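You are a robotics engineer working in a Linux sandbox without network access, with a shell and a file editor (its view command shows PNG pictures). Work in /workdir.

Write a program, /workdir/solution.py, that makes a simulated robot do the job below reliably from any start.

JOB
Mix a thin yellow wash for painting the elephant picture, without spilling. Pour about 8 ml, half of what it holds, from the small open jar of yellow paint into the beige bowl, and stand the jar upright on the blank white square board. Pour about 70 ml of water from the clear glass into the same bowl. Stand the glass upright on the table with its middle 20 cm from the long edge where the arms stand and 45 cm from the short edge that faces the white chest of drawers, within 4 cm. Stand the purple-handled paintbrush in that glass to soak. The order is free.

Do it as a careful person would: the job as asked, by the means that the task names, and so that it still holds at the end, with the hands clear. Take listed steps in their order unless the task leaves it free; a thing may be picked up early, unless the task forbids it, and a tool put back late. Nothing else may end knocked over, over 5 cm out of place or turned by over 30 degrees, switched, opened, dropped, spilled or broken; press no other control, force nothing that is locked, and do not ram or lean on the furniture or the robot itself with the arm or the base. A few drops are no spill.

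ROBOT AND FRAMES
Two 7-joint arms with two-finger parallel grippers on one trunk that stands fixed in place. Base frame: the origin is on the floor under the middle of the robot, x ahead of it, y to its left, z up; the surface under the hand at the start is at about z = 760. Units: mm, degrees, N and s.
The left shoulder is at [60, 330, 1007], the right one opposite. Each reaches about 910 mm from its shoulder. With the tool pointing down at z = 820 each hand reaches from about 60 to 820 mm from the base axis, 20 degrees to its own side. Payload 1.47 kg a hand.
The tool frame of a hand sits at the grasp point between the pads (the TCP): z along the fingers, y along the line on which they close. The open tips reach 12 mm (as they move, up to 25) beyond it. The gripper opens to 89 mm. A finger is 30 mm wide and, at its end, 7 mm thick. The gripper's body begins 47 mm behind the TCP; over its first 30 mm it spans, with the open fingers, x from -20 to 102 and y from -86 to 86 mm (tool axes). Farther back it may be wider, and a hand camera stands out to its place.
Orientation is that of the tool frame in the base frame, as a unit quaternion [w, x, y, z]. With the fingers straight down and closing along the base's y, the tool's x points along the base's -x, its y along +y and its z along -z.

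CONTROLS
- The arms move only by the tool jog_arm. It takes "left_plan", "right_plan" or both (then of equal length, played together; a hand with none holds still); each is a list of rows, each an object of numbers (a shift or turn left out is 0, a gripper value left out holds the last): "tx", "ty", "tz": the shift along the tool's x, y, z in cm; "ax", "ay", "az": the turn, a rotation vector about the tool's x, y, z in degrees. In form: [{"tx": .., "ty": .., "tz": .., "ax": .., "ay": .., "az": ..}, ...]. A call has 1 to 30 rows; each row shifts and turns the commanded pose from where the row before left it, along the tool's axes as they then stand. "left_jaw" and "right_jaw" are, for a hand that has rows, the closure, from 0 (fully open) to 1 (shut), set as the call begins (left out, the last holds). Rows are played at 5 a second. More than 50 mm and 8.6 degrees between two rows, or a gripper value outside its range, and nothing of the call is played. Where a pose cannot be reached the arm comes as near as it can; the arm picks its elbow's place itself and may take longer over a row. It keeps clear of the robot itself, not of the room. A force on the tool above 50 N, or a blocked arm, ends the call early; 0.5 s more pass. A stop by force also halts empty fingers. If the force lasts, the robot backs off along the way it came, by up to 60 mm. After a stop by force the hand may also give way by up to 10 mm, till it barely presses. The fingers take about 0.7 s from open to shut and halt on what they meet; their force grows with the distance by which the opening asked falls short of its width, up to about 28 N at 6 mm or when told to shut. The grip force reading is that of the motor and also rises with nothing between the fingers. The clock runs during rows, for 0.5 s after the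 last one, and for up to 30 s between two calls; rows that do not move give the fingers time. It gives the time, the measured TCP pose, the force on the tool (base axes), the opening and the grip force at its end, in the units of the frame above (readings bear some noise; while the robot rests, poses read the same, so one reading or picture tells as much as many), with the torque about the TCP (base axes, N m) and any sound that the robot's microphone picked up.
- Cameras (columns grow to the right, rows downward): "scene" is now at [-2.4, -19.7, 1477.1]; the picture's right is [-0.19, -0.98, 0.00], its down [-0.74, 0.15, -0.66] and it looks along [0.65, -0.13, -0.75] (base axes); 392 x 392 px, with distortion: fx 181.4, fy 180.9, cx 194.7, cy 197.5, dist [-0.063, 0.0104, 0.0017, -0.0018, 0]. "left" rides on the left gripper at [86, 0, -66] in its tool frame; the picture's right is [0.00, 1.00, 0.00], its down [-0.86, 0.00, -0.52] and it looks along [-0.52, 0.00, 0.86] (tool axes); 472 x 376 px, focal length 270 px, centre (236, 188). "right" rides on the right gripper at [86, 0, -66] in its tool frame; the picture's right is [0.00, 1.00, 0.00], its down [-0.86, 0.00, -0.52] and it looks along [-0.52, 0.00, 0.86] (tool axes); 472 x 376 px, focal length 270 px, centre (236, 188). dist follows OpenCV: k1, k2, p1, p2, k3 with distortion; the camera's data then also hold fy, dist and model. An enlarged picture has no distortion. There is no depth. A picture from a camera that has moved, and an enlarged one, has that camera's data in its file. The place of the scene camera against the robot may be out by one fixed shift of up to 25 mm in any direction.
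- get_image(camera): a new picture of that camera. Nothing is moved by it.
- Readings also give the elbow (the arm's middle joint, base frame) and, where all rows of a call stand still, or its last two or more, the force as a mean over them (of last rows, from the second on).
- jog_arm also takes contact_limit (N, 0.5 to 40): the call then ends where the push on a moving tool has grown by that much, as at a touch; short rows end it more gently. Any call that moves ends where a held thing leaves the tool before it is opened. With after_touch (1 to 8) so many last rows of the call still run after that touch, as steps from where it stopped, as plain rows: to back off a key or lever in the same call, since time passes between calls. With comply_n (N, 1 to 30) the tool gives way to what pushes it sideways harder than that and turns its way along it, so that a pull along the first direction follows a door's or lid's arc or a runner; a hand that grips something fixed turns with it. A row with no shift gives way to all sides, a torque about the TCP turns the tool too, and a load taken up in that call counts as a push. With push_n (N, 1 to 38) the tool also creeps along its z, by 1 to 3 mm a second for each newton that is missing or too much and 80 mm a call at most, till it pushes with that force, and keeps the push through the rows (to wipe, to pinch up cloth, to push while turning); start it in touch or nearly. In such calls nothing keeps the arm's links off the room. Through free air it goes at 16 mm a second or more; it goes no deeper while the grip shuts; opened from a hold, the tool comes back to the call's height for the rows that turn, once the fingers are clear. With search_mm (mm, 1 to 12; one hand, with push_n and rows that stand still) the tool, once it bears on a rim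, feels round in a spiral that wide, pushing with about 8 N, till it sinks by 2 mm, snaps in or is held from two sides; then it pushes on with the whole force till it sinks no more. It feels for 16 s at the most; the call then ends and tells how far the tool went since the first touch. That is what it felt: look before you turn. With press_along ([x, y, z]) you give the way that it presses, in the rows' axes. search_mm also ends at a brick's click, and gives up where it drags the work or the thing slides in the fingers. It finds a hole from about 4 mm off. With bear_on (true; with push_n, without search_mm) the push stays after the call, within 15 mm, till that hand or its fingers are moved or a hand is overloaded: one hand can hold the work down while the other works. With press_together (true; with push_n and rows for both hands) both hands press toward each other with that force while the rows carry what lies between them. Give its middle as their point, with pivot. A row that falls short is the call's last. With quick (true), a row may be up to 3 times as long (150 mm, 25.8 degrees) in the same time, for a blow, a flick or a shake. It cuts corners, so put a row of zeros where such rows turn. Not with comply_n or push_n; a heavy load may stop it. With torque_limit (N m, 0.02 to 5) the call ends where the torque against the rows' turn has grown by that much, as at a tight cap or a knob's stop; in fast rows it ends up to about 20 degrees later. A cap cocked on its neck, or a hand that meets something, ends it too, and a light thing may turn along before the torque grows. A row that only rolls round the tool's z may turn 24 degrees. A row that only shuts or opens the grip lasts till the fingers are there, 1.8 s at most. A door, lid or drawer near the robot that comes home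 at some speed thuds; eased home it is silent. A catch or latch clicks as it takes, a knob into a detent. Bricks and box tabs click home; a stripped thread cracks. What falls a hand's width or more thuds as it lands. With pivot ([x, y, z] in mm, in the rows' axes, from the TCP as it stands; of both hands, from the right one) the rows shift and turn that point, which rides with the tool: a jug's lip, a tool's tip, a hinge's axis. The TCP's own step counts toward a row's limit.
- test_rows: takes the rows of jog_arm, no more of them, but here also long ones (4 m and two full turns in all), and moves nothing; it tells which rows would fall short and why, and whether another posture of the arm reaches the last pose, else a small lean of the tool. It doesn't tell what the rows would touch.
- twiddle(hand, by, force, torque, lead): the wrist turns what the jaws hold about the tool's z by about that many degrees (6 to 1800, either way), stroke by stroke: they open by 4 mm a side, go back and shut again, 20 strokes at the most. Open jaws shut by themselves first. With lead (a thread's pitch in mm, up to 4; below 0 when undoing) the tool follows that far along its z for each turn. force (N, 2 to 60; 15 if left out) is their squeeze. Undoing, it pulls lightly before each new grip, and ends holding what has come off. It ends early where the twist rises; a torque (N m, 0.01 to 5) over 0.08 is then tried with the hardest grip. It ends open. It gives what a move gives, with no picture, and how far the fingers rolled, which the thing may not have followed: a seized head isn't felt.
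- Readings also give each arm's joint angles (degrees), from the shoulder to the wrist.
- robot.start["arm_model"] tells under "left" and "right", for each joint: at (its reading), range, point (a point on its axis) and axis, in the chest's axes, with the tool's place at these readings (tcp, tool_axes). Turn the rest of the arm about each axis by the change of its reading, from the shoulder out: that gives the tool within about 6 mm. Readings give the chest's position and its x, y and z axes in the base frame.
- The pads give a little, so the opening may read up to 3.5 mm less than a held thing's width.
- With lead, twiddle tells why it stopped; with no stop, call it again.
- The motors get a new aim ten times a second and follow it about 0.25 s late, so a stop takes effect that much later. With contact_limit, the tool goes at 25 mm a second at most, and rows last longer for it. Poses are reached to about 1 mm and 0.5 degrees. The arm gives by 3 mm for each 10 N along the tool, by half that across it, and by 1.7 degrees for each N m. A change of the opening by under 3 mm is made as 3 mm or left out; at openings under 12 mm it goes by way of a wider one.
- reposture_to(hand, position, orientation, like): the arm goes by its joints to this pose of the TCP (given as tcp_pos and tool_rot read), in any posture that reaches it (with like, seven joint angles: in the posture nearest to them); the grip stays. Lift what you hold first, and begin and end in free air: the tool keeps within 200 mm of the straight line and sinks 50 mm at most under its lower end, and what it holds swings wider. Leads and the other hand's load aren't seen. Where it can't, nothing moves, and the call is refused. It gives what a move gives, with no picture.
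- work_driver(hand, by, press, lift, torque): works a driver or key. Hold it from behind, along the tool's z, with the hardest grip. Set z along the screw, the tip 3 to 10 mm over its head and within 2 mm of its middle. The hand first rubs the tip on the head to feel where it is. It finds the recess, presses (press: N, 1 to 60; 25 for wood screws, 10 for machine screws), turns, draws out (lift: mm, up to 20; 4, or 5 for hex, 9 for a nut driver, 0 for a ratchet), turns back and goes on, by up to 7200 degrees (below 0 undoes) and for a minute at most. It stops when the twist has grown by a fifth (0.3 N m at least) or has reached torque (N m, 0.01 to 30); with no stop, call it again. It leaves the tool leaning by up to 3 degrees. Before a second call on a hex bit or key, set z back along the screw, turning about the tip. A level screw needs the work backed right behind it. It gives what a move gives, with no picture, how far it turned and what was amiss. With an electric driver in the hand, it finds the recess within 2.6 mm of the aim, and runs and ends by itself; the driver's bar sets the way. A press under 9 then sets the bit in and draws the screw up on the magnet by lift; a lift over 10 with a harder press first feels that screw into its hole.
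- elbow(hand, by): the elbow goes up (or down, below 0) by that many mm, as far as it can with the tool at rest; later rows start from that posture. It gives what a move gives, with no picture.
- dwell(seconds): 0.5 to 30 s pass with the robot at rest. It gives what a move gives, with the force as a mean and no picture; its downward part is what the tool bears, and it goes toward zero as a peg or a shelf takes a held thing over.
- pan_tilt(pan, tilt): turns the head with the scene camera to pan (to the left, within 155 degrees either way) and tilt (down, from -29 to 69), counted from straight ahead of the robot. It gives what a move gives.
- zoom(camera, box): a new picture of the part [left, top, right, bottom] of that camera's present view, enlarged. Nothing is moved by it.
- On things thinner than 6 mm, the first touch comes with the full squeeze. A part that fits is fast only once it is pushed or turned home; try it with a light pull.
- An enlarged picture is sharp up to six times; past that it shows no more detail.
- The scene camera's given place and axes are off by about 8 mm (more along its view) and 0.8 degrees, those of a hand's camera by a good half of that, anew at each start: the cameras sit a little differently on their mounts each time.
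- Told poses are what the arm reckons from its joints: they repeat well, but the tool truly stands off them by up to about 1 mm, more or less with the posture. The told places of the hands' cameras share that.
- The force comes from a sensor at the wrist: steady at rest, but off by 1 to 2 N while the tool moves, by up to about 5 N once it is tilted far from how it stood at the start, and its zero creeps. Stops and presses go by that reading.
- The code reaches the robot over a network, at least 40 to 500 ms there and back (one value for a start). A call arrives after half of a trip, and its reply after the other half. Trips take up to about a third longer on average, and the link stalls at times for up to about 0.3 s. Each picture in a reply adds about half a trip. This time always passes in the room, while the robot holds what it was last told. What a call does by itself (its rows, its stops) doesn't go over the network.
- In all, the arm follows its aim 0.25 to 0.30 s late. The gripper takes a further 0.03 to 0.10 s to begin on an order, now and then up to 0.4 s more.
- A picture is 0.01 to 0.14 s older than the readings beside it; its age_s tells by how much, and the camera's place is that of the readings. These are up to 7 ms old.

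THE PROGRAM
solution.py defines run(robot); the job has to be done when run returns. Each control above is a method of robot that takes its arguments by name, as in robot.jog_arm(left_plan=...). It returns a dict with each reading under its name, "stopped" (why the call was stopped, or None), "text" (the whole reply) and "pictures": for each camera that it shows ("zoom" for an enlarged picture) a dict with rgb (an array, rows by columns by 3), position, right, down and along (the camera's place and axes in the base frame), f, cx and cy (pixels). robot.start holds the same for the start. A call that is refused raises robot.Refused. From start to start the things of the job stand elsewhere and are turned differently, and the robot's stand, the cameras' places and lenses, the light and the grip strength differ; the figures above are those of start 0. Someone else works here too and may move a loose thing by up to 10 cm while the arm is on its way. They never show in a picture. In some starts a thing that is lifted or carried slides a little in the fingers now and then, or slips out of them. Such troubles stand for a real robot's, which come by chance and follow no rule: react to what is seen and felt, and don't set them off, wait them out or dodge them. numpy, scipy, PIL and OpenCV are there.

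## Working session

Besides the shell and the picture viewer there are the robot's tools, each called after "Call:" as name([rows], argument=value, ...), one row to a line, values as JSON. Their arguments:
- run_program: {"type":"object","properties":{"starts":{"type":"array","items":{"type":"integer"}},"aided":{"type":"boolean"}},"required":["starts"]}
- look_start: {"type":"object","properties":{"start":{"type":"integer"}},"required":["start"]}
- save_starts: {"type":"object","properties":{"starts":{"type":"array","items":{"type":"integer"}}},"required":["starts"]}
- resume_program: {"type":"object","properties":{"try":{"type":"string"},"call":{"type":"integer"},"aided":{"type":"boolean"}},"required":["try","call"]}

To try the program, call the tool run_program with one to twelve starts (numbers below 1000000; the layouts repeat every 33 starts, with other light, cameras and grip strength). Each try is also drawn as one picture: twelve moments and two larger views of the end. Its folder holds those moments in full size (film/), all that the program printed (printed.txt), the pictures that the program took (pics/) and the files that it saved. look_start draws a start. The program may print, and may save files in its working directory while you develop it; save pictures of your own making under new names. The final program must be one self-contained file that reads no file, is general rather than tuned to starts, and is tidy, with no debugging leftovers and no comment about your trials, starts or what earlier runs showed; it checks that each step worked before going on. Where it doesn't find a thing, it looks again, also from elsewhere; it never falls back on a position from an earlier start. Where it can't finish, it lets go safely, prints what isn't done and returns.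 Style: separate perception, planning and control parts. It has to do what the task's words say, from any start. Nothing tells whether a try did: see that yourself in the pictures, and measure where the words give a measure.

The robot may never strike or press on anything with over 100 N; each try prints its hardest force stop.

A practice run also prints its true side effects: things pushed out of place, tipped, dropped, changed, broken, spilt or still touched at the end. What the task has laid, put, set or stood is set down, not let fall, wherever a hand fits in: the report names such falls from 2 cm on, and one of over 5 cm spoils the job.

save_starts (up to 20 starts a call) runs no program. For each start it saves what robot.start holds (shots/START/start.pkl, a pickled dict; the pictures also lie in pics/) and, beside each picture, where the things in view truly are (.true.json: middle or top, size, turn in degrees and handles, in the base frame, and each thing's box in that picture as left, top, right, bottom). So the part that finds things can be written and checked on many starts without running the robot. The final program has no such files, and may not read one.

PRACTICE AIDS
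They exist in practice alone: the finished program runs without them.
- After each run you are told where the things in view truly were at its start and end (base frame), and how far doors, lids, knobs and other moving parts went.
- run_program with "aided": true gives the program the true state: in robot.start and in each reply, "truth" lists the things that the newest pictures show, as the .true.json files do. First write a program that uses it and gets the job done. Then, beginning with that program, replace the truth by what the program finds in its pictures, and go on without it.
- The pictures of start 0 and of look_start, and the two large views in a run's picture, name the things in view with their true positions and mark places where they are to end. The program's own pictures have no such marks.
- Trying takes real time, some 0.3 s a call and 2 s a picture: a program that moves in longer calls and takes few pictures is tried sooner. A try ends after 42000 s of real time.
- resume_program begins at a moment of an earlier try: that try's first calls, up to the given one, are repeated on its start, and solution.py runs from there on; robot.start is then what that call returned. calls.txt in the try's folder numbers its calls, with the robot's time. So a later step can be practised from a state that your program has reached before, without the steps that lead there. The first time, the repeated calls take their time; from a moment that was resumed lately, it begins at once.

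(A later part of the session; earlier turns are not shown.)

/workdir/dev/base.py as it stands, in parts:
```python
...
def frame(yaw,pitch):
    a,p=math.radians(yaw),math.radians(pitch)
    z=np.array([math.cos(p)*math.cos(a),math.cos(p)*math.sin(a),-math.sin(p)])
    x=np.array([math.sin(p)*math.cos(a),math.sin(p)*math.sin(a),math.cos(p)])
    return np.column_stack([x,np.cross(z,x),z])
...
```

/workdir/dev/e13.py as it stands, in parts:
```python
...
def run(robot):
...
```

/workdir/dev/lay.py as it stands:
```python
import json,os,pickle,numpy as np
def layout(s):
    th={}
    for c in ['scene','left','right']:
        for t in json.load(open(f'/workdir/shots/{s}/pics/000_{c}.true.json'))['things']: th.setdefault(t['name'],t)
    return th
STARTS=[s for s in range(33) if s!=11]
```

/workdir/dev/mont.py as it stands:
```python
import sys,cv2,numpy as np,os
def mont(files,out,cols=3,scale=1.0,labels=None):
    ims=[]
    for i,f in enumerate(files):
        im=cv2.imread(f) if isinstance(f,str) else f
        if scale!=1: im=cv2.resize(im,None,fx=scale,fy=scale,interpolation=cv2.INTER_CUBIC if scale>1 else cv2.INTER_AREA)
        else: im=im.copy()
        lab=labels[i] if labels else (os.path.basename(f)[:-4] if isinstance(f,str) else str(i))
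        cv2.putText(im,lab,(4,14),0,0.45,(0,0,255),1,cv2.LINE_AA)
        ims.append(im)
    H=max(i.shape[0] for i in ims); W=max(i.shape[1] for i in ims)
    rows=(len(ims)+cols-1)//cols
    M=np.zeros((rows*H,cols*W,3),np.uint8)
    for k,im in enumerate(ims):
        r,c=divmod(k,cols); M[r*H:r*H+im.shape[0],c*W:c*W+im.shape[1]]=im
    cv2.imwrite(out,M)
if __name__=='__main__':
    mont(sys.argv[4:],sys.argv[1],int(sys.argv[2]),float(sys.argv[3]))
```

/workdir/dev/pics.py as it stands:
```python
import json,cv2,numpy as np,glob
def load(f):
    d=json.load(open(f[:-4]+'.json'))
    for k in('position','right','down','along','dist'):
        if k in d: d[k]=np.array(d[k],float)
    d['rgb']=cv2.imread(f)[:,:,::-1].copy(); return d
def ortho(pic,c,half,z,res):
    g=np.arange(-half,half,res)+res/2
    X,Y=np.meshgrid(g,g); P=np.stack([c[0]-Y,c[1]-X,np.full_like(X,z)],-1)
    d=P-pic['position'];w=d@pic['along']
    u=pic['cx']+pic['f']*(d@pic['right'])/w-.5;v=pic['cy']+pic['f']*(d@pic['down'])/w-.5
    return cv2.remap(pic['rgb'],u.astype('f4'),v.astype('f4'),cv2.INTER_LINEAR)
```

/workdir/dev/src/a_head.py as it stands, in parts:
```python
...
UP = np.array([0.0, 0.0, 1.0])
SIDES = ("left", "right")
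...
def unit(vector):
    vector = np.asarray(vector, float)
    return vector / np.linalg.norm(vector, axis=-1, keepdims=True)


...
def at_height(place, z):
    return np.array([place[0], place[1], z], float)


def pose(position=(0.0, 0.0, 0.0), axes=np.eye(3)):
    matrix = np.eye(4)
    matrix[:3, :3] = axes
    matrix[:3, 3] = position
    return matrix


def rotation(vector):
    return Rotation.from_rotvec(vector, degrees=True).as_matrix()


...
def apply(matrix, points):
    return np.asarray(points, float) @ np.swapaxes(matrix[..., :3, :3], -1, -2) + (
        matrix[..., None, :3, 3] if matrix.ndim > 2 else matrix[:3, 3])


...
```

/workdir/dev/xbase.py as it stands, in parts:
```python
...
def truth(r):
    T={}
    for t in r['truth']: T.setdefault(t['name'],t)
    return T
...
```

Call:
run_program(starts=[0,9,14,16,18,21,29,30,31,32], aided=true)

```text
start 0: the program ran to its end; ended at 71 s after 50 calls; force stops 0; side effects: none; picture: runs/018_start0/film.png
truly, at the start (base frame, mm): paint jar middle [664.0, 386.0, 779.0], turned 1.0 degrees; bead bowl middle [291.0, 10.0, 781.0], turned 151.0 degrees; blank board middle [431.0, 263.0, 762.0], turned 155.0 degrees; rinsing glass middle [765.0, -136.0, 803.0], turned 117.0 degrees; craft table top top [620.0, 150.0, 760.0], turned -90.0 degrees; flat paintbrush middle [568.0, 46.0, 767.0], turned 45.0 degrees; eraser middle [520.0, -150.0, 766.0], turned -65.0 degrees; tape roll middle [530.0, -37.0, 763.0], turned 96.0 degrees; dryer switch middle [676.0, -285.0, 810.0], slid to -0.0 (shut 0.0, open 16.0); mixing cup middle [650.0, -95.0, 776.0], turned -90.0 degrees; colouring pencil middle [571.0, -373.0, 763.0], turned -2.0 degrees; craft dryer middle [669.0,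 -283.0, 783.0], turned 160.0 degrees; pencil middle [634.0, -42.0, 763.0], turned -14.0 degrees; colouring pencil middle [577.0, -404.0, 763.0], turned 1.0 degrees; colouring pencil middle [583.0, -434.0, 763.0], turned 4.0 degrees; stick-on mirror middle [532.0, 469.0, 762.0], turned -90.0 degrees
truly, at the end (base frame, mm): paint jar middle [664.0, 386.0, 779.0], turned 1.0 degrees; bead bowl middle [291.0, 10.0, 781.0], turned 151.0 degrees; blank board middle [431.0, 263.0, 762.0], turned 155.0 degrees; rinsing glass middle [765.0, -136.0, 803.0], turned 117.0 degrees; flat paintbrush middle [568.0, 46.0, 767.0], turned 45.0 degrees; marker cap middle [593.0, 285.0, 766.0], turned 75.0 degrees; stick-on mirror middle [541.0, 425.0, 762.0], turned -90.0 degrees; stick-on mirror middle [568.0, 431.0, 762.0], turned -90.0 degrees; marker pen middle [644.0, 272.0, 766.0], turned 75.0 degrees; backing card middle [550.0, 450.0, 760.0], turned -78.0 degrees; stick-on mirror middle [532.0, 469.0, 762.0], turned -90.0 degrees; elephant picture middle [631.0, 129.0, 762.0], turned -107.0 degrees; stick-on mirror middle [559.0, 474.0, 762.0], turned -90.0 degrees; tape roll middle [530.0, -37.0, 763.0], turned 96.0 degrees; paint jar lid middle [779.0, 164.0, 795.0], turned -104.0 degrees; paint jar lid middle [797.0, 226.0, 795.0], turned -91.0 degrees
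truly, parts that move: dryer switch slides from 0 (shut) to 16 (open) mm: -0 at the start, -0 to -0 on the way, -0 at the end; glue pump slides from 0 (shut) to 13 (open) mm: -0 at the start, -0 to -0 on the way, -0 at the end; shavings drawer slides from 0 (shut) to 52 (open) mm: -0 at the start, -0 to -0 on the way, -0 at the end
short (np.float64(2.8283385065041573), np.float64(0.38752554738117073)) [-25.  -59.9  60.6 110.9  34.6  75.9  31.4]
short (np.float64(2.1449041491482483), np.float64(0.4353688918573667)) [-12.9 -54.2 -11.4 143.9   2.4  60.7 -22.9]

start 9: the program ran to its end; ended at 81 s after 50 calls; force stops 0; side effects: none; picture: runs/018_start9/film.png
truly, at the start (base frame, mm): paint jar middle [854.0, 72.0, 779.0], turned 97.0 degrees; bead bowl middle [335.0, -68.0, 781.0], turned 97.0 degrees; blank board middle [411.0, 164.0, 762.0], turned 156.0 degrees; rinsing glass middle [764.0, -238.0, 803.0], turned -121.0 degrees; craft table top top [620.0, 50.0, 760.0], turned -90.0 degrees; flat paintbrush middle [568.0, -54.0, 767.0], turned 45.0 degrees; eraser middle [520.0, -250.0, 766.0], turned -65.0 degrees; tape roll middle [530.0, -137.0, 763.0], turned 96.0 degrees; mixing cup middle [650.0, -195.0, 776.0], turned -90.0 degrees; pencil middle [634.0, -142.0, 763.0], turned -14.0 degrees; dryer switch middle [676.0, -385.0, 810.0], slid to -0.0 (shut 0.0, open 16.0); craft dryer middle [669.0, -383.0, 783.0], turned 160.0 degrees; colouring pencil middle [571.0, -473.0, 763.0], turned -2.0 degrees; colouring pencil middle [577.0, -504.0, 763.0], turned 1.0 degrees; marker cap middle [593.0, 185.0, 766.0], turned 75.0 degrees; elephant picture middle [631.0, 29.0, 762.0], turned -107.0 degrees
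truly, at the end (base frame, mm): paint jar middle [854.0, 72.0, 779.0], turned 97.0 degrees; bead bowl middle [335.0, -68.0, 781.0], turned 97.0 degrees; blank board middle [411.0, 164.0, 762.0], turned 156.0 degrees; rinsing glass middle [764.0, -238.0, 803.0], turned -121.0 degrees; flat paintbrush middle [568.0, -54.0, 767.0], turned 45.0 degrees; marker cap middle [593.0, 185.0, 766.0], turned 75.0 degrees; stick-on mirror middle [541.0, 325.0, 762.0], turned -90.0 degrees; stick-on mirror middle [568.0, 331.0, 762.0], turned -90.0 degrees; backing card middle [550.0, 350.0, 760.0], turned -78.0 degrees; stick-on mirror middle [532.0, 369.0, 762.0], turned -90.0 degrees; marker pen middle [644.0, 172.0, 766.0], turned 75.0 degrees; stick-on mirror middle [559.0, 374.0, 762.0], turned -90.0 degrees; elephant picture middle [631.0, 29.0, 762.0], turned -107.0 degrees; paint jar lid middle [672.0, 73.0, 770.0], turned -90.0 degrees; tape roll middle [530.0, -137.0, 763.0], turned 96.0 degrees; paint jar lid middle [779.0, 64.0, 795.0], turned -104.0 degrees
truly, parts that move: dryer switch slides from 0 (shut) to 16 (open) mm: -0 at the start, -0 to -0 on the way, -0 at the end; glue pump slides from 0 (shut) to 13 (open) mm: -0 at the start, -0 to -0 on the way, -0 at the end
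short (np.float64(2.9314610069740126), np.float64(0.3295210239264504)) [-97.3 -67.2  63.2 110.5  81.6  73.4 -37.8]
short (np.float64(2.522915591181143), np.float64(0.2804245579742803)) [-11.7 -55.  -12.6 144.6   1.2  60.5 -22.1]

start 14: the program ran to its end; ended at 66 s after 50 calls; force stops 0; side effects: none; picture: runs/018_start14/film.png
truly, at the start (base frame, mm): paint jar middle [710.0, 338.0, 779.0], turned -158.0 degrees; bead bowl middle [364.0, 72.0, 781.0], turned -65.0 degrees; blank board middle [448.0, 310.0, 762.0], turned -66.0 degrees; rinsing glass middle [935.0, -252.0, 803.0], turned -60.0 degrees; craft table top top [670.0, 100.0, 760.0], turned -90.0 degrees; flat paintbrush middle [618.0, -4.0, 767.0], turned 45.0 degrees; eraser middle [570.0, -200.0, 766.0], turned -65.0 degrees; tape roll middle [580.0, -87.0, 763.0], turned 96.0 degrees; stick-on mirror middle [582.0, 418.0, 762.0], turned -90.0 degrees; marker cap middle [592.0, 784.0, 766.0], turned 85.0 degrees
truly, at the end (base frame, mm): paint jar middle [710.0, 338.0, 779.0], turned -158.0 degrees; bead bowl middle [364.0, 72.0, 781.0], turned -65.0 degrees; blank board middle [448.0, 310.0, 762.0], turned -66.0 degrees; rinsing glass middle [935.0, -252.0, 803.0], turned -60.0 degrees; craft table top top [670.0, 100.0, 760.0], turned -90.0 degrees; flat paintbrush middle [618.0, -4.0, 767.0], turned 45.0 degrees; stick-on mirror middle [591.0, 375.0, 762.0], turned -90.0 degrees; stick-on mirror middle [582.0, 418.0, 762.0], turned -90.0 degrees; backing card middle [600.0, 400.0, 760.0], turned -78.0 degrees; stick-on mirror middle [618.0, 381.0, 762.0], turned -90.0 degrees; stick-on mirror middle [609.0, 424.0, 762.0], turned -90.0 degrees;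 elephant picture middle [681.0, 79.0, 762.0], turned -107.0 degrees; paint jar lid middle [722.0, 123.0, 770.0], turned -90.0 degrees; flower picture middle [775.0, 445.0, 762.0], turned -84.0 degrees; paint jar lid middle [829.0, 300.0, 795.0], turned -115.0 degrees; paint jar lid middle [838.0, 238.0, 795.0], turned -78.0 degrees
truly, parts that move: dryer switch slides from 0 (shut) to 16 (open) mm: -0 at the start, -0 to -0 on the way, -0 at the end; shavings drawer slides from 0 (shut) to 52 (open) mm: -0 at the start, -0 to -0 on the way, -0 at the end
short (np.float64(2.162653772407276), np.float64(0.42861965794472245)) [-25.6 -59.6  61.1 110.5  34.5  75.5  32.2]

start 16: the program ran to its end; ended at 62 s after 50 calls; force stops 0; side effects: none; picture: runs/018_start16/film.png
truly, at the start (base frame, mm): paint jar middle [520.0, 163.0, 779.0], turned 40.0 degrees; bead bowl middle [295.0, 43.0, 781.0], turned -56.0 degrees; blank board middle [417.0, 319.0, 762.0], turned -100.0 degrees; rinsing glass middle [754.0, -182.0, 803.0], turned -138.0 degrees; craft table top top [620.0, 100.0, 760.0], turned -90.0 degrees; flat paintbrush middle [440.0, 91.0, 763.0], turned -79.0 degrees; marker cap middle [593.0, 235.0, 766.0], turned 75.0 degrees; stick-on mirror middle [541.0, 376.0, 762.0], turned -90.0 degrees; marker pen middle [644.0, 222.0, 766.0], turned 75.0 degrees; stick-on mirror middle [568.0, 381.0, 762.0], turned -90.0 degrees; backing card middle [550.0, 400.0, 760.0], turned -78.0 degrees; stick-on mirror middle [532.0, 419.0, 762.0], turned -90.0 degrees; elephant picture middle [631.0, 79.0, 762.0], turned -107.0 degrees; paint jar lid middle [672.0, 123.0, 770.0], turned -90.0 degrees; stick-on mirror middle [559.0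, 424.0, 762.0], turned -90.0 degrees; eraser middle [520.0, -200.0, 766.0], turned -65.0 degrees
truly, at the end (base frame, mm): paint jar middle [520.0, 163.0, 779.0], turned 40.0 degrees; bead bowl middle [295.0, 43.0, 781.0], turned -56.0 degrees; blank board middle [417.0, 319.0, 762.0], turned -100.0 degrees; rinsing glass middle [754.0, -182.0, 803.0], turned -138.0 degrees; craft table top top [620.0, 100.0, 760.0], turned -90.0 degrees; flat paintbrush middle [440.0, 91.0, 763.0], turned -79.0 degrees; stick-on mirror middle [541.0, 376.0, 762.0], turned -90.0 degrees; stick-on mirror middle [532.0, 419.0, 762.0], turned -90.0 degrees; backing card middle [550.0, 400.0, 760.0], turned -78.0 degrees; stick-on mirror middle [568.0, 381.0, 762.0], turned -90.0 degrees; stick-on mirror middle [559.0, 424.0, 762.0], turned -90.0 degrees; paint jar lid middle [672.0, 123.0, 770.0], turned -90.0 degrees; elephant picture middle [631.0, 79.0, 762.0], turned -107.0 degrees; flower picture middle [725.0, 445.0, 762.0], turned -84.0 degrees; crumpled paper middle [529.0, -590.0, 783.0], turned -90.0 degrees; colouring pencil middle [571.0, -423.0, 763.0], turned -2.0 degrees
truly, parts that move: glue pump slides from 0 (shut) to 13 (open) mm: -0 at the start, -0 to -0 on the way, -0 at the end; dryer switch slides from 0 (shut) to 16 (open) mm: -0 at the start, -0 to -0 on the way, -0 at the end; shavings drawer slides from 0 (shut) to 52 (open) mm: -0 at the start, -0 to -0 on the way, -0 at the end
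short (np.float64(2.3204497592438247), np.float64(0.5159845360572727)) [-22.2  -6.4  12.  116.1  14.5  32.6 -19.6]
short (np.float64(2.2696602896343805), np.float64(0.5702231636200682)) [-97.4 -67.9  63.  110.6  81.8  73.9 -37.8]
short (np.float64(3.288164483575409), np.float64(0.42861965794472245)) [-25.4 -59.5  60.9 110.3  34.3  75.8  32.3]
short (np.float64(2.0472222028704894), np.float64(0.36253183693812113)) [-11.9 -55.  -12.2 144.1   1.   61.  -21.6]

start 18: the program ran to its end; ended at 75 s after 50 calls; force stops 0; side effects: none; picture: runs/018_start18/film.png
truly, at the start (base frame, mm): paint jar middle [578.0, 153.0, 779.0], turned 37.0 degrees; bead bowl middle [359.0, -3.0, 781.0], turned 176.0 degrees; blank board middle [423.0, 343.0, 762.0], turned -64.0 degrees; rinsing glass middle [876.0, -282.0, 808.0], turned 177.0 degrees; craft table top top [670.0, 50.0, 760.0], turned -90.0 degrees; flat paintbrush middle [618.0, -54.0, 767.0], turned 45.0 degrees; eraser middle [570.0, -250.0, 766.0], turned -65.0 degrees; tape roll middle [580.0, -137.0, 763.0], turned 96.0 degrees; mixing cup middle [700.0, -195.0, 776.0], turned -90.0 degrees; pencil middle [684.0, -142.0, 763.0], turned -14.0 degrees
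truly, at the end (base frame, mm): paint jar middle [578.0, 153.0, 779.0], turned 37.0 degrees; bead bowl middle [359.0, -3.0, 781.0], turned 176.0 degrees; blank board middle [423.0, 343.0, 762.0], turned -64.0 degrees; rinsing glass middle [876.0, -282.0, 808.0], turned 177.0 degrees; craft table top top [670.0, 50.0, 760.0], turned -90.0 degrees; flat paintbrush middle [618.0, -54.0, 767.0], turned 45.0 degrees; stick-on mirror middle [582.0, 368.0, 762.0], turned -90.0 degrees; stick-on mirror middle [591.0, 325.0, 762.0], turned -90.0 degrees; backing card middle [600.0, 350.0, 760.0], turned -78.0 degrees; stick-on mirror middle [609.0, 374.0, 762.0], turned -90.0 degrees; stick-on mirror middle [618.0, 331.0, 762.0], turned -90.0 degrees; marker pen middle [694.0, 172.0, 766.0], turned 75.0 degrees; flower picture middle [775.0, 395.0, 762.0], turned -84.0 degrees; elephant picture middle [681.0, 29.0, 762.0], turned -107.0 degrees; colouring pencil middle [621.0, -473.0, 763.0], turned -2.0 degrees; marker cap middle [592.0, 734.0, 766.0], turned 85.0 degrees
truly, parts that move: dryer switch slides from 0 (shut) to 16 (open) mm: 0 at the start, 0 to 0 on the way, 0 at the end
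short (np.float64(2.5414608717687206), np.float64(0.6597996930258342)) [-97.3 -67.5  63.2 110.4  81.5  73.7 -37.6]
short (np.float64(2.4240564430187392), np.float64(0.42608359354656455)) [-24.8 -58.2  61.8 110.3  32.7  74.8  33.5]

start 21: the program ran to its end; ended at 85 s after 50 calls; force stops 0; side effects: none; picture: runs/018_start21/film.png
truly, at the start (base frame, mm): paint jar middle [739.0, 169.0, 779.0], turned 44.0 degrees; bead bowl middle [422.0, -158.0, 781.0], turned 72.0 degrees; blank board middle [455.0, 34.0, 762.0], turned 172.0 degrees; rinsing glass middle [820.0, -354.0, 803.0], turned -19.0 degrees; craft table top top [670.0, -50.0, 760.0], turned -90.0 degrees; flat paintbrush middle [618.0, -154.0, 767.0], turned 45.0 degrees; tape roll middle [580.0, -237.0, 763.0], turned 96.0 degrees; eraser middle [570.0, -350.0, 766.0], turned -65.0 degrees; pencil middle [684.0, -242.0, 763.0], turned -14.0 degrees
truly, at the end (base frame, mm): paint jar middle [739.0, 169.0, 779.0], turned 44.0 degrees; bead bowl middle [383.0, -114.0, 781.0], turned 71.0 degrees; blank board middle [455.0, 34.0, 762.0], turned 172.0 degrees; rinsing glass middle [820.0, -354.0, 803.0], turned -19.0 degrees; craft table top top [670.0, -50.0, 760.0], turned -90.0 degrees; flat paintbrush middle [618.0, -154.0, 767.0], turned 45.0 degrees; marker cap middle [643.0, 85.0, 766.0], turned 75.0 degrees; stick-on mirror middle [591.0, 225.0, 762.0], turned -90.0 degrees; elephant picture middle [681.0, -71.0, 762.0], turned -107.0 degrees; marker pen middle [694.0, 72.0, 766.0], turned 75.0 degrees; stick-on mirror middle [618.0, 231.0, 762.0], turned -90.0 degrees; backing card middle [600.0, 250.0, 760.0], turned -78.0 degrees; stick-on mirror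 middle [582.0, 268.0, 762.0], turned -90.0 degrees; tape roll middle [580.0, -237.0, 763.0], turned 96.0 degrees; pencil middle [684.0, -242.0, 763.0], turned -14.0 degrees; paint jar lid middle [847.0, 26.0, 795.0], turned -91.0 degrees
truly, parts that move: painting turntable turns from 0 (shut) to 360 (open) degrees: 0 at the start, 0 to 0 on the way, 0 at the end; dryer switch slides from 0 (shut) to 16 (open) mm: -0 at the start, -0 to -0 on the way, -0 at the end
short (np.float64(2.4811867110348707), np.float64(0.4593761579613645)) [-22.1  -6.6  12.  115.8  14.4  33.  -19.6]

start 29: the program ran to its end; ended at 86 s after 50 calls; force stops 0; side effects: none; picture: runs/018_start29/film.png
truly, at the start (base frame, mm): paint jar middle [870.0, 21.0, 779.0], turned 36.0 degrees; bead bowl middle [348.0, 90.0, 781.0], turned -161.0 degrees; blank board middle [333.0, 325.0, 762.0], turned -163.0 degrees; rinsing glass middle [779.0, -205.0, 803.0], turned 82.0 degrees; craft table top top [620.0, 50.0, 760.0], turned -90.0 degrees; flat paintbrush middle [568.0, -53.0, 767.0], turned 45.0 degrees; marker cap middle [593.0, 185.0, 766.0], turned 75.0 degrees; elephant picture middle [631.0, 29.0, 762.0], turned -107.0 degrees; stick-on mirror middle [541.0, 326.0, 762.0], turned -90.0 degrees; marker pen middle [644.0, 172.0, 766.0], turned 75.0 degrees; tape roll middle [530.0, -137.0, 763.0], turned 96.0 degrees; paint jar lid middle [672.0, 73.0, 770.0], turned -90.0 degrees; stick-on mirror middle [568.0, 331.0, 762.0], turned -90.0 degrees; eraser middle [520.0, -250.0, 766.0], turned -65.0 degrees; backing card middle [550.0, 350.0, 760.0], turned -78.0 degrees; stick-on mirror middle [532.0, 369.0, 762.0], turned -90.0 degrees
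truly, at the end (base frame, mm): paint jar middle [870.0, 21.0, 779.0], turned 36.0 degrees; bead bowl middle [348.0, 90.0, 781.0], turned -161.0 degrees; blank board middle [333.0, 325.0, 762.0], turned -163.0 degrees; rinsing glass middle [779.0, -205.0, 803.0], turned 82.0 degrees; craft table top top [620.0, 50.0, 760.0], turned -90.0 degrees; flat paintbrush middle [568.0, -53.0, 767.0], turned 45.0 degrees; stick-on mirror middle [532.0, 369.0, 762.0], turned -90.0 degrees; backing card middle [550.0, 350.0, 760.0], turned -78.0 degrees; marker cap middle [593.0, 185.0, 766.0], turned 75.0 degrees; marker pen middle [644.0, 172.0, 766.0], turned 75.0 degrees; colouring pencil middle [571.0, -473.0, 763.0], turned -2.0 degrees; flower picture middle [725.0, 395.0, 762.0], turned -84.0 degrees; colouring pencil middle [577.0, -503.0, 763.0], turned 1.0 degrees; crumpled paper middle [529.0, -640.0, 783.0], turned -90.0 degrees; colouring pencil middle [583.0, -534.0, 763.0], turned 4.0 degrees; elephant picture middle [631.0, 29.0, 762.0], turned -107.0 degrees
truly, parts that move: painting turntable turns from 0 (shut) to 360 (open) degrees: 0 at the start, 0 to 0 on the way, 0 at the end; glue pump slides from 0 (shut) to 13 (open) mm: -0 at the start, -0 to -0 on the way, -0 at the end; dryer switch slides from 0 (shut) to 16 (open) mm: -0 at the start, -0 to -0 on the way, -0 at the end
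short (np.float64(2.8505788876348315), np.float64(0.4593761579550173)) [-22.   -6.2  11.9 115.9  14.6  32.5 -19.7]
short (np.float64(2.058385378822235), np.float64(0.2766345066075082)) [ -6.7 -55.8 -15.5 144.5  -3.3  60.3 -18.4]
short (np.float64(3.0525012513637133), np.float64(0.273246972193714)) [-25.3 -59.4  60.7 110.4  34.3  76.2  31.6]
short (np.float64(2.0211555207210306), np.float64(0.19807527420808763)) [-12.8 -54.2 -11.5 143.9   2.2  60.6 -22.5]

start 30: the program ran to its end; ended at 69 s after 50 calls; force stops 0; side effects: none; picture: runs/018_start30/film.png
truly, at the start (base frame, mm): paint jar middle [783.0, 14.0, 779.0], turned -4.0 degrees; bead bowl middle [466.0, 5.0, 781.0], turned -94.0 degrees; blank board middle [410.0, 481.0, 762.0], turned 20.0 degrees; rinsing glass middle [878.0, -111.0, 803.0], turned 83.0 degrees; craft table top top [720.0, 150.0, 760.0], turned -90.0 degrees; flat paintbrush middle [496.0, 190.0, 763.0], turned -9.0 degrees; eraser middle [620.0, -150.0, 766.0], turned -65.0 degrees; tape roll middle [630.0, -37.0, 763.0], turned 96.0 degrees
truly, at the end (base frame, mm): paint jar middle [783.0, 14.0, 779.0], turned -4.0 degrees; bead bowl middle [466.0, 5.0, 781.0], turned -94.0 degrees; blank board middle [410.0, 481.0, 762.0], turned 20.0 degrees; rinsing glass middle [878.0, -111.0, 803.0], turned 83.0 degrees; craft table top top [720.0, 150.0, 760.0], turned -90.0 degrees; flat paintbrush middle [496.0, 190.0, 763.0], turned -9.0 degrees; backing card middle [650.0, 450.0, 760.0], turned -78.0 degrees; marker pen middle [744.0, 272.0, 766.0], turned 75.0 degrees; flower picture middle [825.0, 495.0, 762.0], turned -84.0 degrees; marker cap middle [642.0, 834.0, 766.0], turned 85.0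 degrees; crumpled paper middle [629.0, -540.0, 783.0], turned -90.0 degrees
truly, parts that move: dryer switch slides from 0 (shut) to 16 (open) mm: -0 at the start, -0 to -0 on the way, -0 at the end; shavings drawer slides from 0 (shut) to 52 (open) mm: -0 at the start, -0 to -0 on the way, -0 at the end; glue pump slides from 0 (shut) to 13 (open) mm: -0 at the start, -0 to -0 on the way, -0 at the end
short (np.float64(2.398503295738735), np.float64(0.2125759976329308)) [ -7.7 -55.6 -14.4 143.8  -2.7  61.2 -18.3]

start 31: the program ran to its end; ended at 69 s after 50 calls; force stops 0; side effects: none; picture: runs/018_start31/film.png
truly, at the start (base frame, mm): paint jar middle [478.0, 237.0, 779.0], turned 74.0 degrees; bead bowl middle [353.0, 33.0, 781.0], turned 36.0 degrees; blank board middle [393.0, 403.0, 762.0], turned -28.0 degrees; rinsing glass middle [827.0, -129.0, 803.0], turned 113.0 degrees; craft table top top [670.0, 100.0, 760.0], turned -90.0 degrees; flat paintbrush middle [634.0, 280.0, 763.0], turned -6.0 degrees; stick-on mirror middle [591.0, 376.0, 762.0], turned -90.0 degrees; marker cap middle [643.0, 235.0, 766.0], turned 75.0 degrees; stick-on mirror middle [582.0, 419.0, 762.0], turned -90.0 degrees; backing card middle [600.0, 400.0, 760.0], turned -78.0 degrees; stick-on mirror middle [618.0, 381.0, 762.0], turned -90.0 degrees; tape roll middle [580.0, -87.0, 763.0], turned 96.0 degrees; stick-on mirror middle [609.0, 424.0, 762.0], turned -90.0 degrees; eraser middle [570.0, -200.0, 766.0], turned -65.0 degrees
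truly, at the end (base frame, mm): paint jar middle [478.0, 237.0, 779.0], turned 74.0 degrees; bead bowl middle [353.0, 33.0, 781.0], turned 36.0 degrees; blank board middle [393.0, 403.0, 762.0], turned -28.0 degrees; rinsing glass middle [827.0, -129.0, 803.0], turned 113.0 degrees; craft table top top [670.0, 100.0, 760.0], turned -90.0 degrees; flat paintbrush middle [634.0, 280.0, 763.0], turned -6.0 degrees; stick-on mirror middle [582.0, 419.0, 762.0], turned -90.0 degrees; stick-on mirror middle [591.0, 376.0, 762.0], turned -90.0 degrees; backing card middle [600.0, 400.0, 760.0], turned -78.0 degrees; marker pen middle [694.0, 222.0, 766.0], turned 75.0 degrees; flower picture middle [775.0, 445.0, 762.0], turned -84.0 degrees; crumpled paper middle [579.0, -590.0, 783.0], turned -90.0 degrees; colouring pencil middle [621.0, -423.0, 763.0], turned -2.0 degrees; colouring pencil middle [627.0, -453.0, 763.0], turned 1.0 degrees; colouring pencil middle [633.0, -484.0, 763.0], turned 4.0 degrees; paint jar lid middle [722.0, 123.0, 770.0], turned -90.0 degrees
truly, parts that move: dryer switch slides from 0 (shut) to 16 (open) mm: -0 at the start, -0 to -0 on the way, -0 at the end; shavings drawer slides from 0 (shut) to 52 (open) mm: -0 at the start, -0 to -0 on the way, -0 at the end
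short (np.float64(2.7431264195465475), np.float64(0.42608359354827535)) [ -7.1 -55.9 -14.8 143.9  -3.1  61.  -18.4]
short (np.float64(2.550545406848181), np.float64(0.46923242956913314)) [-97.3 -67.7  62.9 110.7  82.   74.1 -37.9]

start 32: the program ran to its end; ended at 78 s after 50 calls; force stops 0; side effects: none; picture: runs/018_start32/film.png
truly, at the start (base frame, mm): paint jar middle [516.0, 52.0, 779.0], turned 105.0 degrees; bead bowl middle [291.0, -190.0, 781.0], turned -95.0 degrees; blank board middle [360.0, 228.0, 762.0], turned 123.0 degrees; rinsing glass middle [755.0, -352.0, 803.0], turned 115.0 degrees; craft table top top [620.0, -50.0, 760.0], turned -90.0 degrees; flat paintbrush middle [369.0, -76.0, 763.0], turned -10.0 degrees; eraser middle [520.0, -350.0, 766.0], turned -65.0 degrees; tape roll middle [530.0, -237.0, 763.0], turned 96.0 degrees
truly, at the end (base frame, mm): paint jar middle [516.0, 52.0, 779.0], turned 105.0 degrees; bead bowl middle [291.0, -190.0, 781.0], turned -95.0 degrees; blank board middle [360.0, 228.0, 762.0], turned 123.0 degrees; rinsing glass middle [755.0, -352.0, 803.0], turned 115.0 degrees; craft table top top [620.0, -50.0, 760.0], turned -90.0 degrees; flat paintbrush middle [369.0, -76.0, 763.0], turned -10.0 degrees; stick-on mirror middle [532.0, 269.0, 762.0], turned -90.0 degrees; stick-on mirror middle [541.0, 225.0, 762.0], turned -90.0 degrees; backing card middle [550.0, 250.0, 760.0], turned -78.0 degrees; stick-on mirror middle [559.0, 274.0, 762.0], turned -90.0 degrees; stick-on mirror middle [568.0, 231.0, 762.0], turned -90.0 degrees; marker pen middle [644.0, 72.0, 766.0], turned 75.0 degrees; flower picture middle [725.0, 295.0, 762.0], turned -84.0 degrees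; eraser middle [520.0, -350.0, 766.0], turned -65.0 degrees; paint jar lid middle [672.0, -27.0, 770.0], turned -90.0 degrees; elephant picture middle [631.0, -71.0, 762.0], turned -107.0 degrees
truly, parts that move: painting turntable turns from 0 (shut) to 360 (open) degrees: 0 at the start, 0 to 0 on the way, 0 at the end; glue pump slides from 0 (shut) to 13 (open) mm: -0 at the start, -0 to -0 on the way, -0 at the end; dryer switch slides from 0 (shut) to 16 (open) mm: -0 at the start, -0 to -0 on the way, -0 at the end
short (np.float64(2.737871130481129), np.float64(0.47626284129608787)) [-97.4 -68.1  62.9 110.7  82.1  73.9 -37.7]
short (np.float64(2.277267149687488), np.float64(0.3439297436070858)) [-24.7 -59.8  60.8 111.2  34.4  75.5  31.6]
short (np.float64(2.468512468883509), np.float64(0.13762814434821716)) [-13.1 -54.5 -11.4 144.5   2.2  60.6 -22.8]
```

```bash
cd /workdir
cat > dev/src/b_camera.py <<'EOF'
# ----------------------------------------------------------------------------------------
# Perception: cameras
# ----------------------------------------------------------------------------------------

NOMINAL_MOUNT = pose((86.0, 0.0, -65.5), unit([[0, 1, 0], [-0.856, 0, -0.517], [-0.517, 0, 0.856]]).T)
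FULL_OPENING = 89.0


def camera_frame(raw):
    axes = np.column_stack([raw["right"], raw["down"], raw["along"]])
    return pose(raw["position"], Rotation.from_matrix(axes).as_matrix())


def sample(image, pixels):
    """Interpolated image values at these pixels; NaN outside the image."""
    pixels = np.asarray(pixels, np.float32)
    flat = np.nan_to_num(pixels.reshape(-1, 2), nan=-9.0).clip(-9.0, 9999.0)
    grid = np.resize(flat, (len(flat) // 1024 + 1, 1024, 2))
    values = cv2.remap(image, grid, None, cv2.INTER_LINEAR, borderValue=(math.nan,) * 4)
    return values.reshape((-1,) + image.shape[2:])[:len(flat)].reshape(pixels.shape[:-1] + image.shape[2:])


def fingertip(opening):
    """How far the fingertips reach beyond the TCP."""
    return float(np.interp(opening, [0.0, 22.0, 32.0, 50.0, 70.0, 89.0], [25.3, 25.0, 24.0, 22.0, 18.0, 12.0]))


class Lens:
    """A hand camera: where it truly sits on its gripper, and what it takes for white."""

    def __init__(self, raw, tool):
        self.told = np.linalg.inv(tool) @ camera_frame(raw)
        self.mount = self.told
        self.focal = raw["f"]
        self.size = np.array(raw["rgb"].shape[1::-1], float)
        self.centre = np.array([raw["cx"], raw["cy"]]) - 0.5
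        self.white = np.ones(3, np.float32)

    def pixels(self, mount, points):
        local = apply(np.linalg.inv(mount), points)
        return self.centre + self.focal * local[..., :2] / local[..., 2:]

    def finger_edges(self, mount):
        """Pixels on the outline of the open fingers, and the outward direction at each."""
        places, normals = [], []
        for side in (-1.0, 1.0):
            for start, end, inside, count in (
                    ((-10.0, 44.2, 11.67), (10.0, 44.2, 11.67), (0.0, 44.2, 0.0), 10),
                    ((-14.23, 44.2, 5.0), (-14.23, 44.2, -17.0), (0.0, 44.2, 0.0), 10),
                    ((16.22, 50.78, 7.0), (16.22, 50.78, -2.0), (16.22, 44.2, 0.0), 6),
                    ((16.22, 47.28, 10.3), (16.22, 49.58, 10.3), (16.22, 44.2, 0.0), 3)):
                points = np.vstack([np.linspace(start, end, count), inside]) * (1.0, side, 1.0)
                pixels = self.pixels(mount, points)
                normal = unit(pixels[-2] - pixels[0])[::-1] * (1.0, -1.0)
                places.append(pixels[:-1])
                normals.append(np.tile(normal * np.sign(normal @ (pixels[0] - pixels[-1])), (count, 1)))
        return np.vstack(places), np.vstack(normals)

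    def calibrate(self, raws):
        """Fits the mount to the dark, open fingers and the white point to the brightest pale areas."""
        stack = np.array([raw["rgb"] for raw in raws], np.float32)
        colours = stack[:, ::4, ::4].reshape(-1, 3)
        colours = colours[(colours.max(axis=1) < 245) & (colours.min(axis=1) > 0.75 * colours.max(axis=1))]
        white = np.median(colours[colours.min(axis=1) >= np.percentile(colours.min(axis=1), 50)], axis=0)
        self.white = (white / white.mean()).astype(np.float32)
        brightest = stack.max(axis=(0, 3))

        def mount_for(offset):
            return NOMINAL_MOUNT @ pose(offset[:3], rotation(offset[3:]))

        background = (cv2.GaussianBlur(brightest, (0, 0), 1.0) > 70).astype(np.float32)
        steps = np.arange(-30.0, 31.0, 1.5)
        shifts = np.stack(np.meshgrid(steps, steps), axis=-1).reshape(-1, 1, 2)
        trials = []
        for depth in np.arange(-15.0, 15.1, 1.5):
            places, normals = self.finger_edges(mount_for([0, 0, depth, 0, 0, 0]))
            scores = np.nansum(sample(background, places + 2.5 * normals + shifts)
                               - sample(background, places - 2.5 * normals + shifts), axis=1)
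            trials.append((scores.max(), *(-0.4 * shifts[scores.argmax(), 0]), depth))
        offset = np.r_[max(trials)[1:], 0.0, 0.0, 0.0]
        for reach in (6.0, 4.0, 3.0):
            places, normals = self.finger_edges(mount_for(offset))
            profiles = sample(brightest, places[:, None] + np.arange(-reach, reach + 0.1, 0.25)[:, None] * normals[:, None])
            dark, light = np.median(profiles[:, :4], axis=1), np.median(profiles[:, -4:], axis=1)
            shares = np.clip((profiles - dark[:, None]) / np.maximum(light - dark, 1.0)[:, None], 0.0, 1.0)
            edges = places + normals * (reach - 0.25 * (shares.sum(axis=1, keepdims=True) - 0.5))
            good = light - dark > 35
            if good.sum() < 30:
                return

            def misfit(trial):
                across = np.sum((self.finger_edges(mount_for(trial))[0] - edges) * normals, axis=1)
                return np.r_[across[good] / 0.25, trial[:3] / 4.0, trial[3:] / 0.35]

            offset = least_squares(misfit, offset, loss="soft_l1").x
        self.mount = mount_for(offset)


class Picture:
    """A hand camera's picture, in colour measures that hold under any light; the fingers are NaN."""

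    def __init__(self, raw, lens, opening):
        self.tool = camera_frame(raw) @ np.linalg.inv(lens.told)
        self.frame = self.tool @ lens.mount
        self.eye = self.frame[:3, 3]
        self.focal = raw["f"]
        self.centre = np.array([raw["cx"], raw["cy"]]) - 0.5
        logs = np.log(raw["rgb"].astype(np.float32) / lens.white + 12.0)
        fingers = np.zeros(logs.shape[:2], np.uint8)
        for side in (-1.0, 1.0):
            corners = [(x, side * (opening / 2.0 + y), z) for x in (-16.0, 17.0) for y, z in (
                (-1.0, fingertip(opening) + 1.0), (9.0, fingertip(opening) + 1.0), (-1.0, -35.0), (40.0, -35.0))]
            outline = self.project(apply(self.tool, corners)).clip(-20000, 20000)
            cv2.fillConvexPoly(fingers, cv2.convexHull(outline.astype(np.int32)), 1)
        logs[fingers > 0] = np.nan
        red, green, blue = cv2.split(logs)
        self.light = (red + green + blue) / 3.0
        self.redness = red - green
        self.yellowness = (red + green) / 2.0 - blue
        self.colour = cv2.merge([self.light, self.redness, self.yellowness])

    def project(self, points):
        local = apply(np.linalg.inv(self.frame), np.reshape(points, (-1, 3))).reshape(np.shape(points))
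        return self.centre + self.focal * local[..., :2] / np.maximum(local[..., 2:], 1e-3)

    def rays(self, pixels):
        flat = (np.asarray(pixels, float) - self.centre) / self.focal
        return np.concatenate([flat, np.ones_like(flat[..., :1])], axis=-1) @ self.frame[:3, :3].T

    def on_plane(self, pixels, point, normal=UP):
        rays = self.rays(pixels)
        return self.eye + rays * (((point - self.eye) @ normal) / (rays @ normal))[..., None]

    def at(self, image, points):
        return sample(image, self.project(points))

    def grain(self, point):
        """The size of a pixel at this point."""
        return float(np.linalg.norm(point - self.eye) / self.focal)

EOF
cat > dev/off.py <<'EOF'
import sys,glob,json,pickle,time,os
sys.path.insert(0,'/workdir/dev')
from lay import layout,STARTS
from pics import load
from mont import mont
for f in sorted(glob.glob('/workdir/dev/src/[a-d]_*.py')): exec(compile(open(f).read(),f,'exec'))
np.set_printoptions(precision=2,suppress=True,linewidth=200)
def tool_of(d,h):
    q=d[h+'_tool_rot'];return pose(d[h+'_tcp_pos'],Rotation.from_quat([*q[1:],q[0]]).as_matrix())
def lenses(s,run=None):
    d=pickle.load(open(f'/workdir/shots/{s}/start.pkl','rb'));L={}
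    for h in SIDES:
        L[h]=Lens(d['pictures'][h],tool_of(d,h));fs=[f for r in('018','014') for f in sorted(glob.glob(f'/workdir/runs/{r}_start{s}/pics/*_{h}.png'))[1:(10 if r=='018' else 4)]]
        L[h].calibrate([load(f) for f in fs[:9]])
    return L
def survey(s):
    L=lenses(s);fs=sorted(glob.glob(f'/workdir/runs/018_start{s}/pics/*.png'))[3:]
    P=[Picture(load(f),L['right' if 'right' in f else 'left'],88.7) for f in fs]
    for p,f in zip(P,fs): p.file=f
    return P
S18=[0,9,14,16,18,21,29,30,31,32]
def cen(s,n):
    t=layout(s)[n];return np.array(t.get('centre',t.get('top')),float)
EOF
cat > dev/t2.py <<'EOF'
exec(open('/workdir/dev/off.py').read())
V=[]
for s in S18:
    t=time.time();L=lenses(s);P=survey(s);T=cen(s,'craft table top');o=T-[620,150,0]
    print(s,[(L[h].mount[:3,3]-NOMINAL_MOUNT[:3,3]).round(1).tolist() for h in SIDES],[L[h].white for h in SIDES])
    def c(X):
        v=np.array([p.at(p.colour,np.array(X)) for p in P[:19]]);v=v[np.isfinite(v[:,0])];return f"{np.median(v,0)}±{v.std(0)}"
    print('   mat',c(o+[720,0,0]),'wood',c(o+[400,-230,0]),'bowl',c(at_height(cen(s,'bead bowl'),775)+[0,38,0]),'brush',c(cen(s,'flat paintbrush')))
    V.append(cv2.imread(P[20].file))
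mont(V,'dev/v.png',5,0.65,[str(s) for s in S18])
EOF
python3 dev/t2.py
```

```text
0 [[-0.3, 4.9, 2.0], [-2.0, 1.2, 0.3]] [array([1.02, 0.98, 1.01], dtype=float32), array([1.04, 1.  , 0.96], dtype=float32)]
   mat [5.37 0.   0.  ]±[0.06 0.02 0.06] wood [4.99 0.18 0.33]±[0.04 0.01 0.03] bowl [5.1  0.07 0.18]±[0.15 0.02 0.04] brush [ 4.88  0.41 -0.33]±[0.18 0.05 0.08]
9 [[-0.6, -1.7, -0.8], [-0.6, 0.5, 2.8]] [array([0.97, 0.98, 1.05], dtype=float32), array([1.  , 0.98, 1.02], dtype=float32)]
   mat [ 5.42 -0.02 -0.03]±[0.05 0.01 0.02] wood [4.92 0.18 0.36]±[0.08 0.01 0.02] bowl [4.9  0.07 0.21]±[0.16 0.04 0.05] brush [ 5.2   0.21 -0.26]±[0.1  0.09 0.09]
14 [[1.2, -0.9, -2.5], [0.4, 0.9, -0.7]] [array([0.95, 1.01, 1.04], dtype=float32), array([1.04, 1.  , 0.96], dtype=float32)]
   mat [ 5.26 -0.01 -0.01]±[0.12 0.01 0.02] wood [5.   0.2  0.41]±[0.11 0.01 0.02] bowl [4.81 0.1  0.27]±[0.12 0.01 0.02] brush [ 4.89  0.28 -0.26]±[0.22 0.07 0.04]
16 [[0.1, 0.9, -10.3], [2.1, -2.2, -0.7]] [array([0.99, 0.98, 1.03], dtype=float32), array([1.04, 0.99, 0.97], dtype=float32)]
   mat [ 5.4  -0.01 -0.02]±[0.09 0.01 0.03] wood [5.01 0.18 0.32]±[0.11 0.01 0.02] bowl [4.96 0.06 0.15]±[0.25 0.03 0.08] brush [ 4.88  0.27 -0.04]±[0.17 0.12 0.18]
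18 [[2.7, -2.3, -3.5], [-3.5, 2.4, -5.0]] [array([1.  , 0.99, 1.01], dtype=float32), array([1.02, 1.  , 0.98], dtype=float32)]
   mat [ 5.38 -0.01 -0.04]±[0.11 0.01 0.02] wood [4.95 0.18 0.33]±[0.1  0.01 0.02] bowl [4.83 0.07 0.18]±[0.13 0.01 0.04] brush [ 5.02  0.09 -0.18]±[0.23 0.17 0.1 ]
21 [[-0.4, 7.7, -0.5], [0.6, 1.1, -2.6]] [array([0.97, 0.99, 1.04], dtype=float32), array([0.98, 1.  , 1.02], dtype=float32)]
   mat [ 5.4  -0.01 -0.01]±[0.06 0.   0.01] wood [4.97 0.19 0.38]±[0.06 0.02 0.05] bowl [5.04 0.07 0.23]±[0.1  0.01 0.  ] brush [ 5.16  0.27 -0.26]±[0.07 0.1  0.09]
29 [[-1.1, 1.2, 1.7], [2.8, 2.3, -10.5]] [array([0.99, 0.99, 1.02], dtype=float32), array([1.01, 1.  , 0.98], dtype=float32)]
   mat [ 5.41 -0.01 -0.02]±[0.03 0.   0.01] wood [4.92 0.19 0.37]±[0.1  0.01 0.02] bowl [4.87 0.09 0.24]±[0.09 0.01 0.02] brush [ 4.99  0.29 -0.28]±[0.13 0.05 0.03]
30 [[-6.8, -0.8, 2.0], [0.6, -1.3, 4.0]] [array([1.03, 0.99, 0.99], dtype=float32), array([1.05, 0.99, 0.96], dtype=float32)]
   mat [ 5.4   0.   -0.01]±[0.06 0.01 0.02] wood [5.03 0.16 0.31]±[0.03 0.01 0.02] bowl [5.19 0.04 0.13]±[0.13 0.05 0.08] brush [ 4.86  0.41 -0.24]±[0.18 0.08 0.08]
31 [[1.8, 0.6, -3.3], [4.2, -3.5, -6.1]] [array([0.97, 0.99, 1.04], dtype=float32), array([1.03, 1.  , 0.97], dtype=float32)]
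   mat [ 5.37 -0.   -0.01]±[0.09 0.04 0.06] wood [5.04 0.15 0.3 ]±[0.07 0.01 0.02] bowl [5.05 0.05 0.16]±[0.17 0.02 0.03] brush [ 5.16  0.11 -0.15]±[0.11 0.08 0.13]
32 [[-0.8, -0.2, 2.4], [-0.3, 4.1, -1.2]] [array([0.98, 0.98, 1.04], dtype=float32), array([0.98, 0.99, 1.03], dtype=float32)]
   mat [ 5.34 -0.01 -0.02]±[0.1  0.01 0.01] wood [4.87 0.18 0.36]±[0.07 0.02 0.03] bowl [5.06 0.05 0.17]±[0.06 0.01 0.01] brush [ 4.73  0.42 -0.33]±[0.09 0.06 0.07]
```

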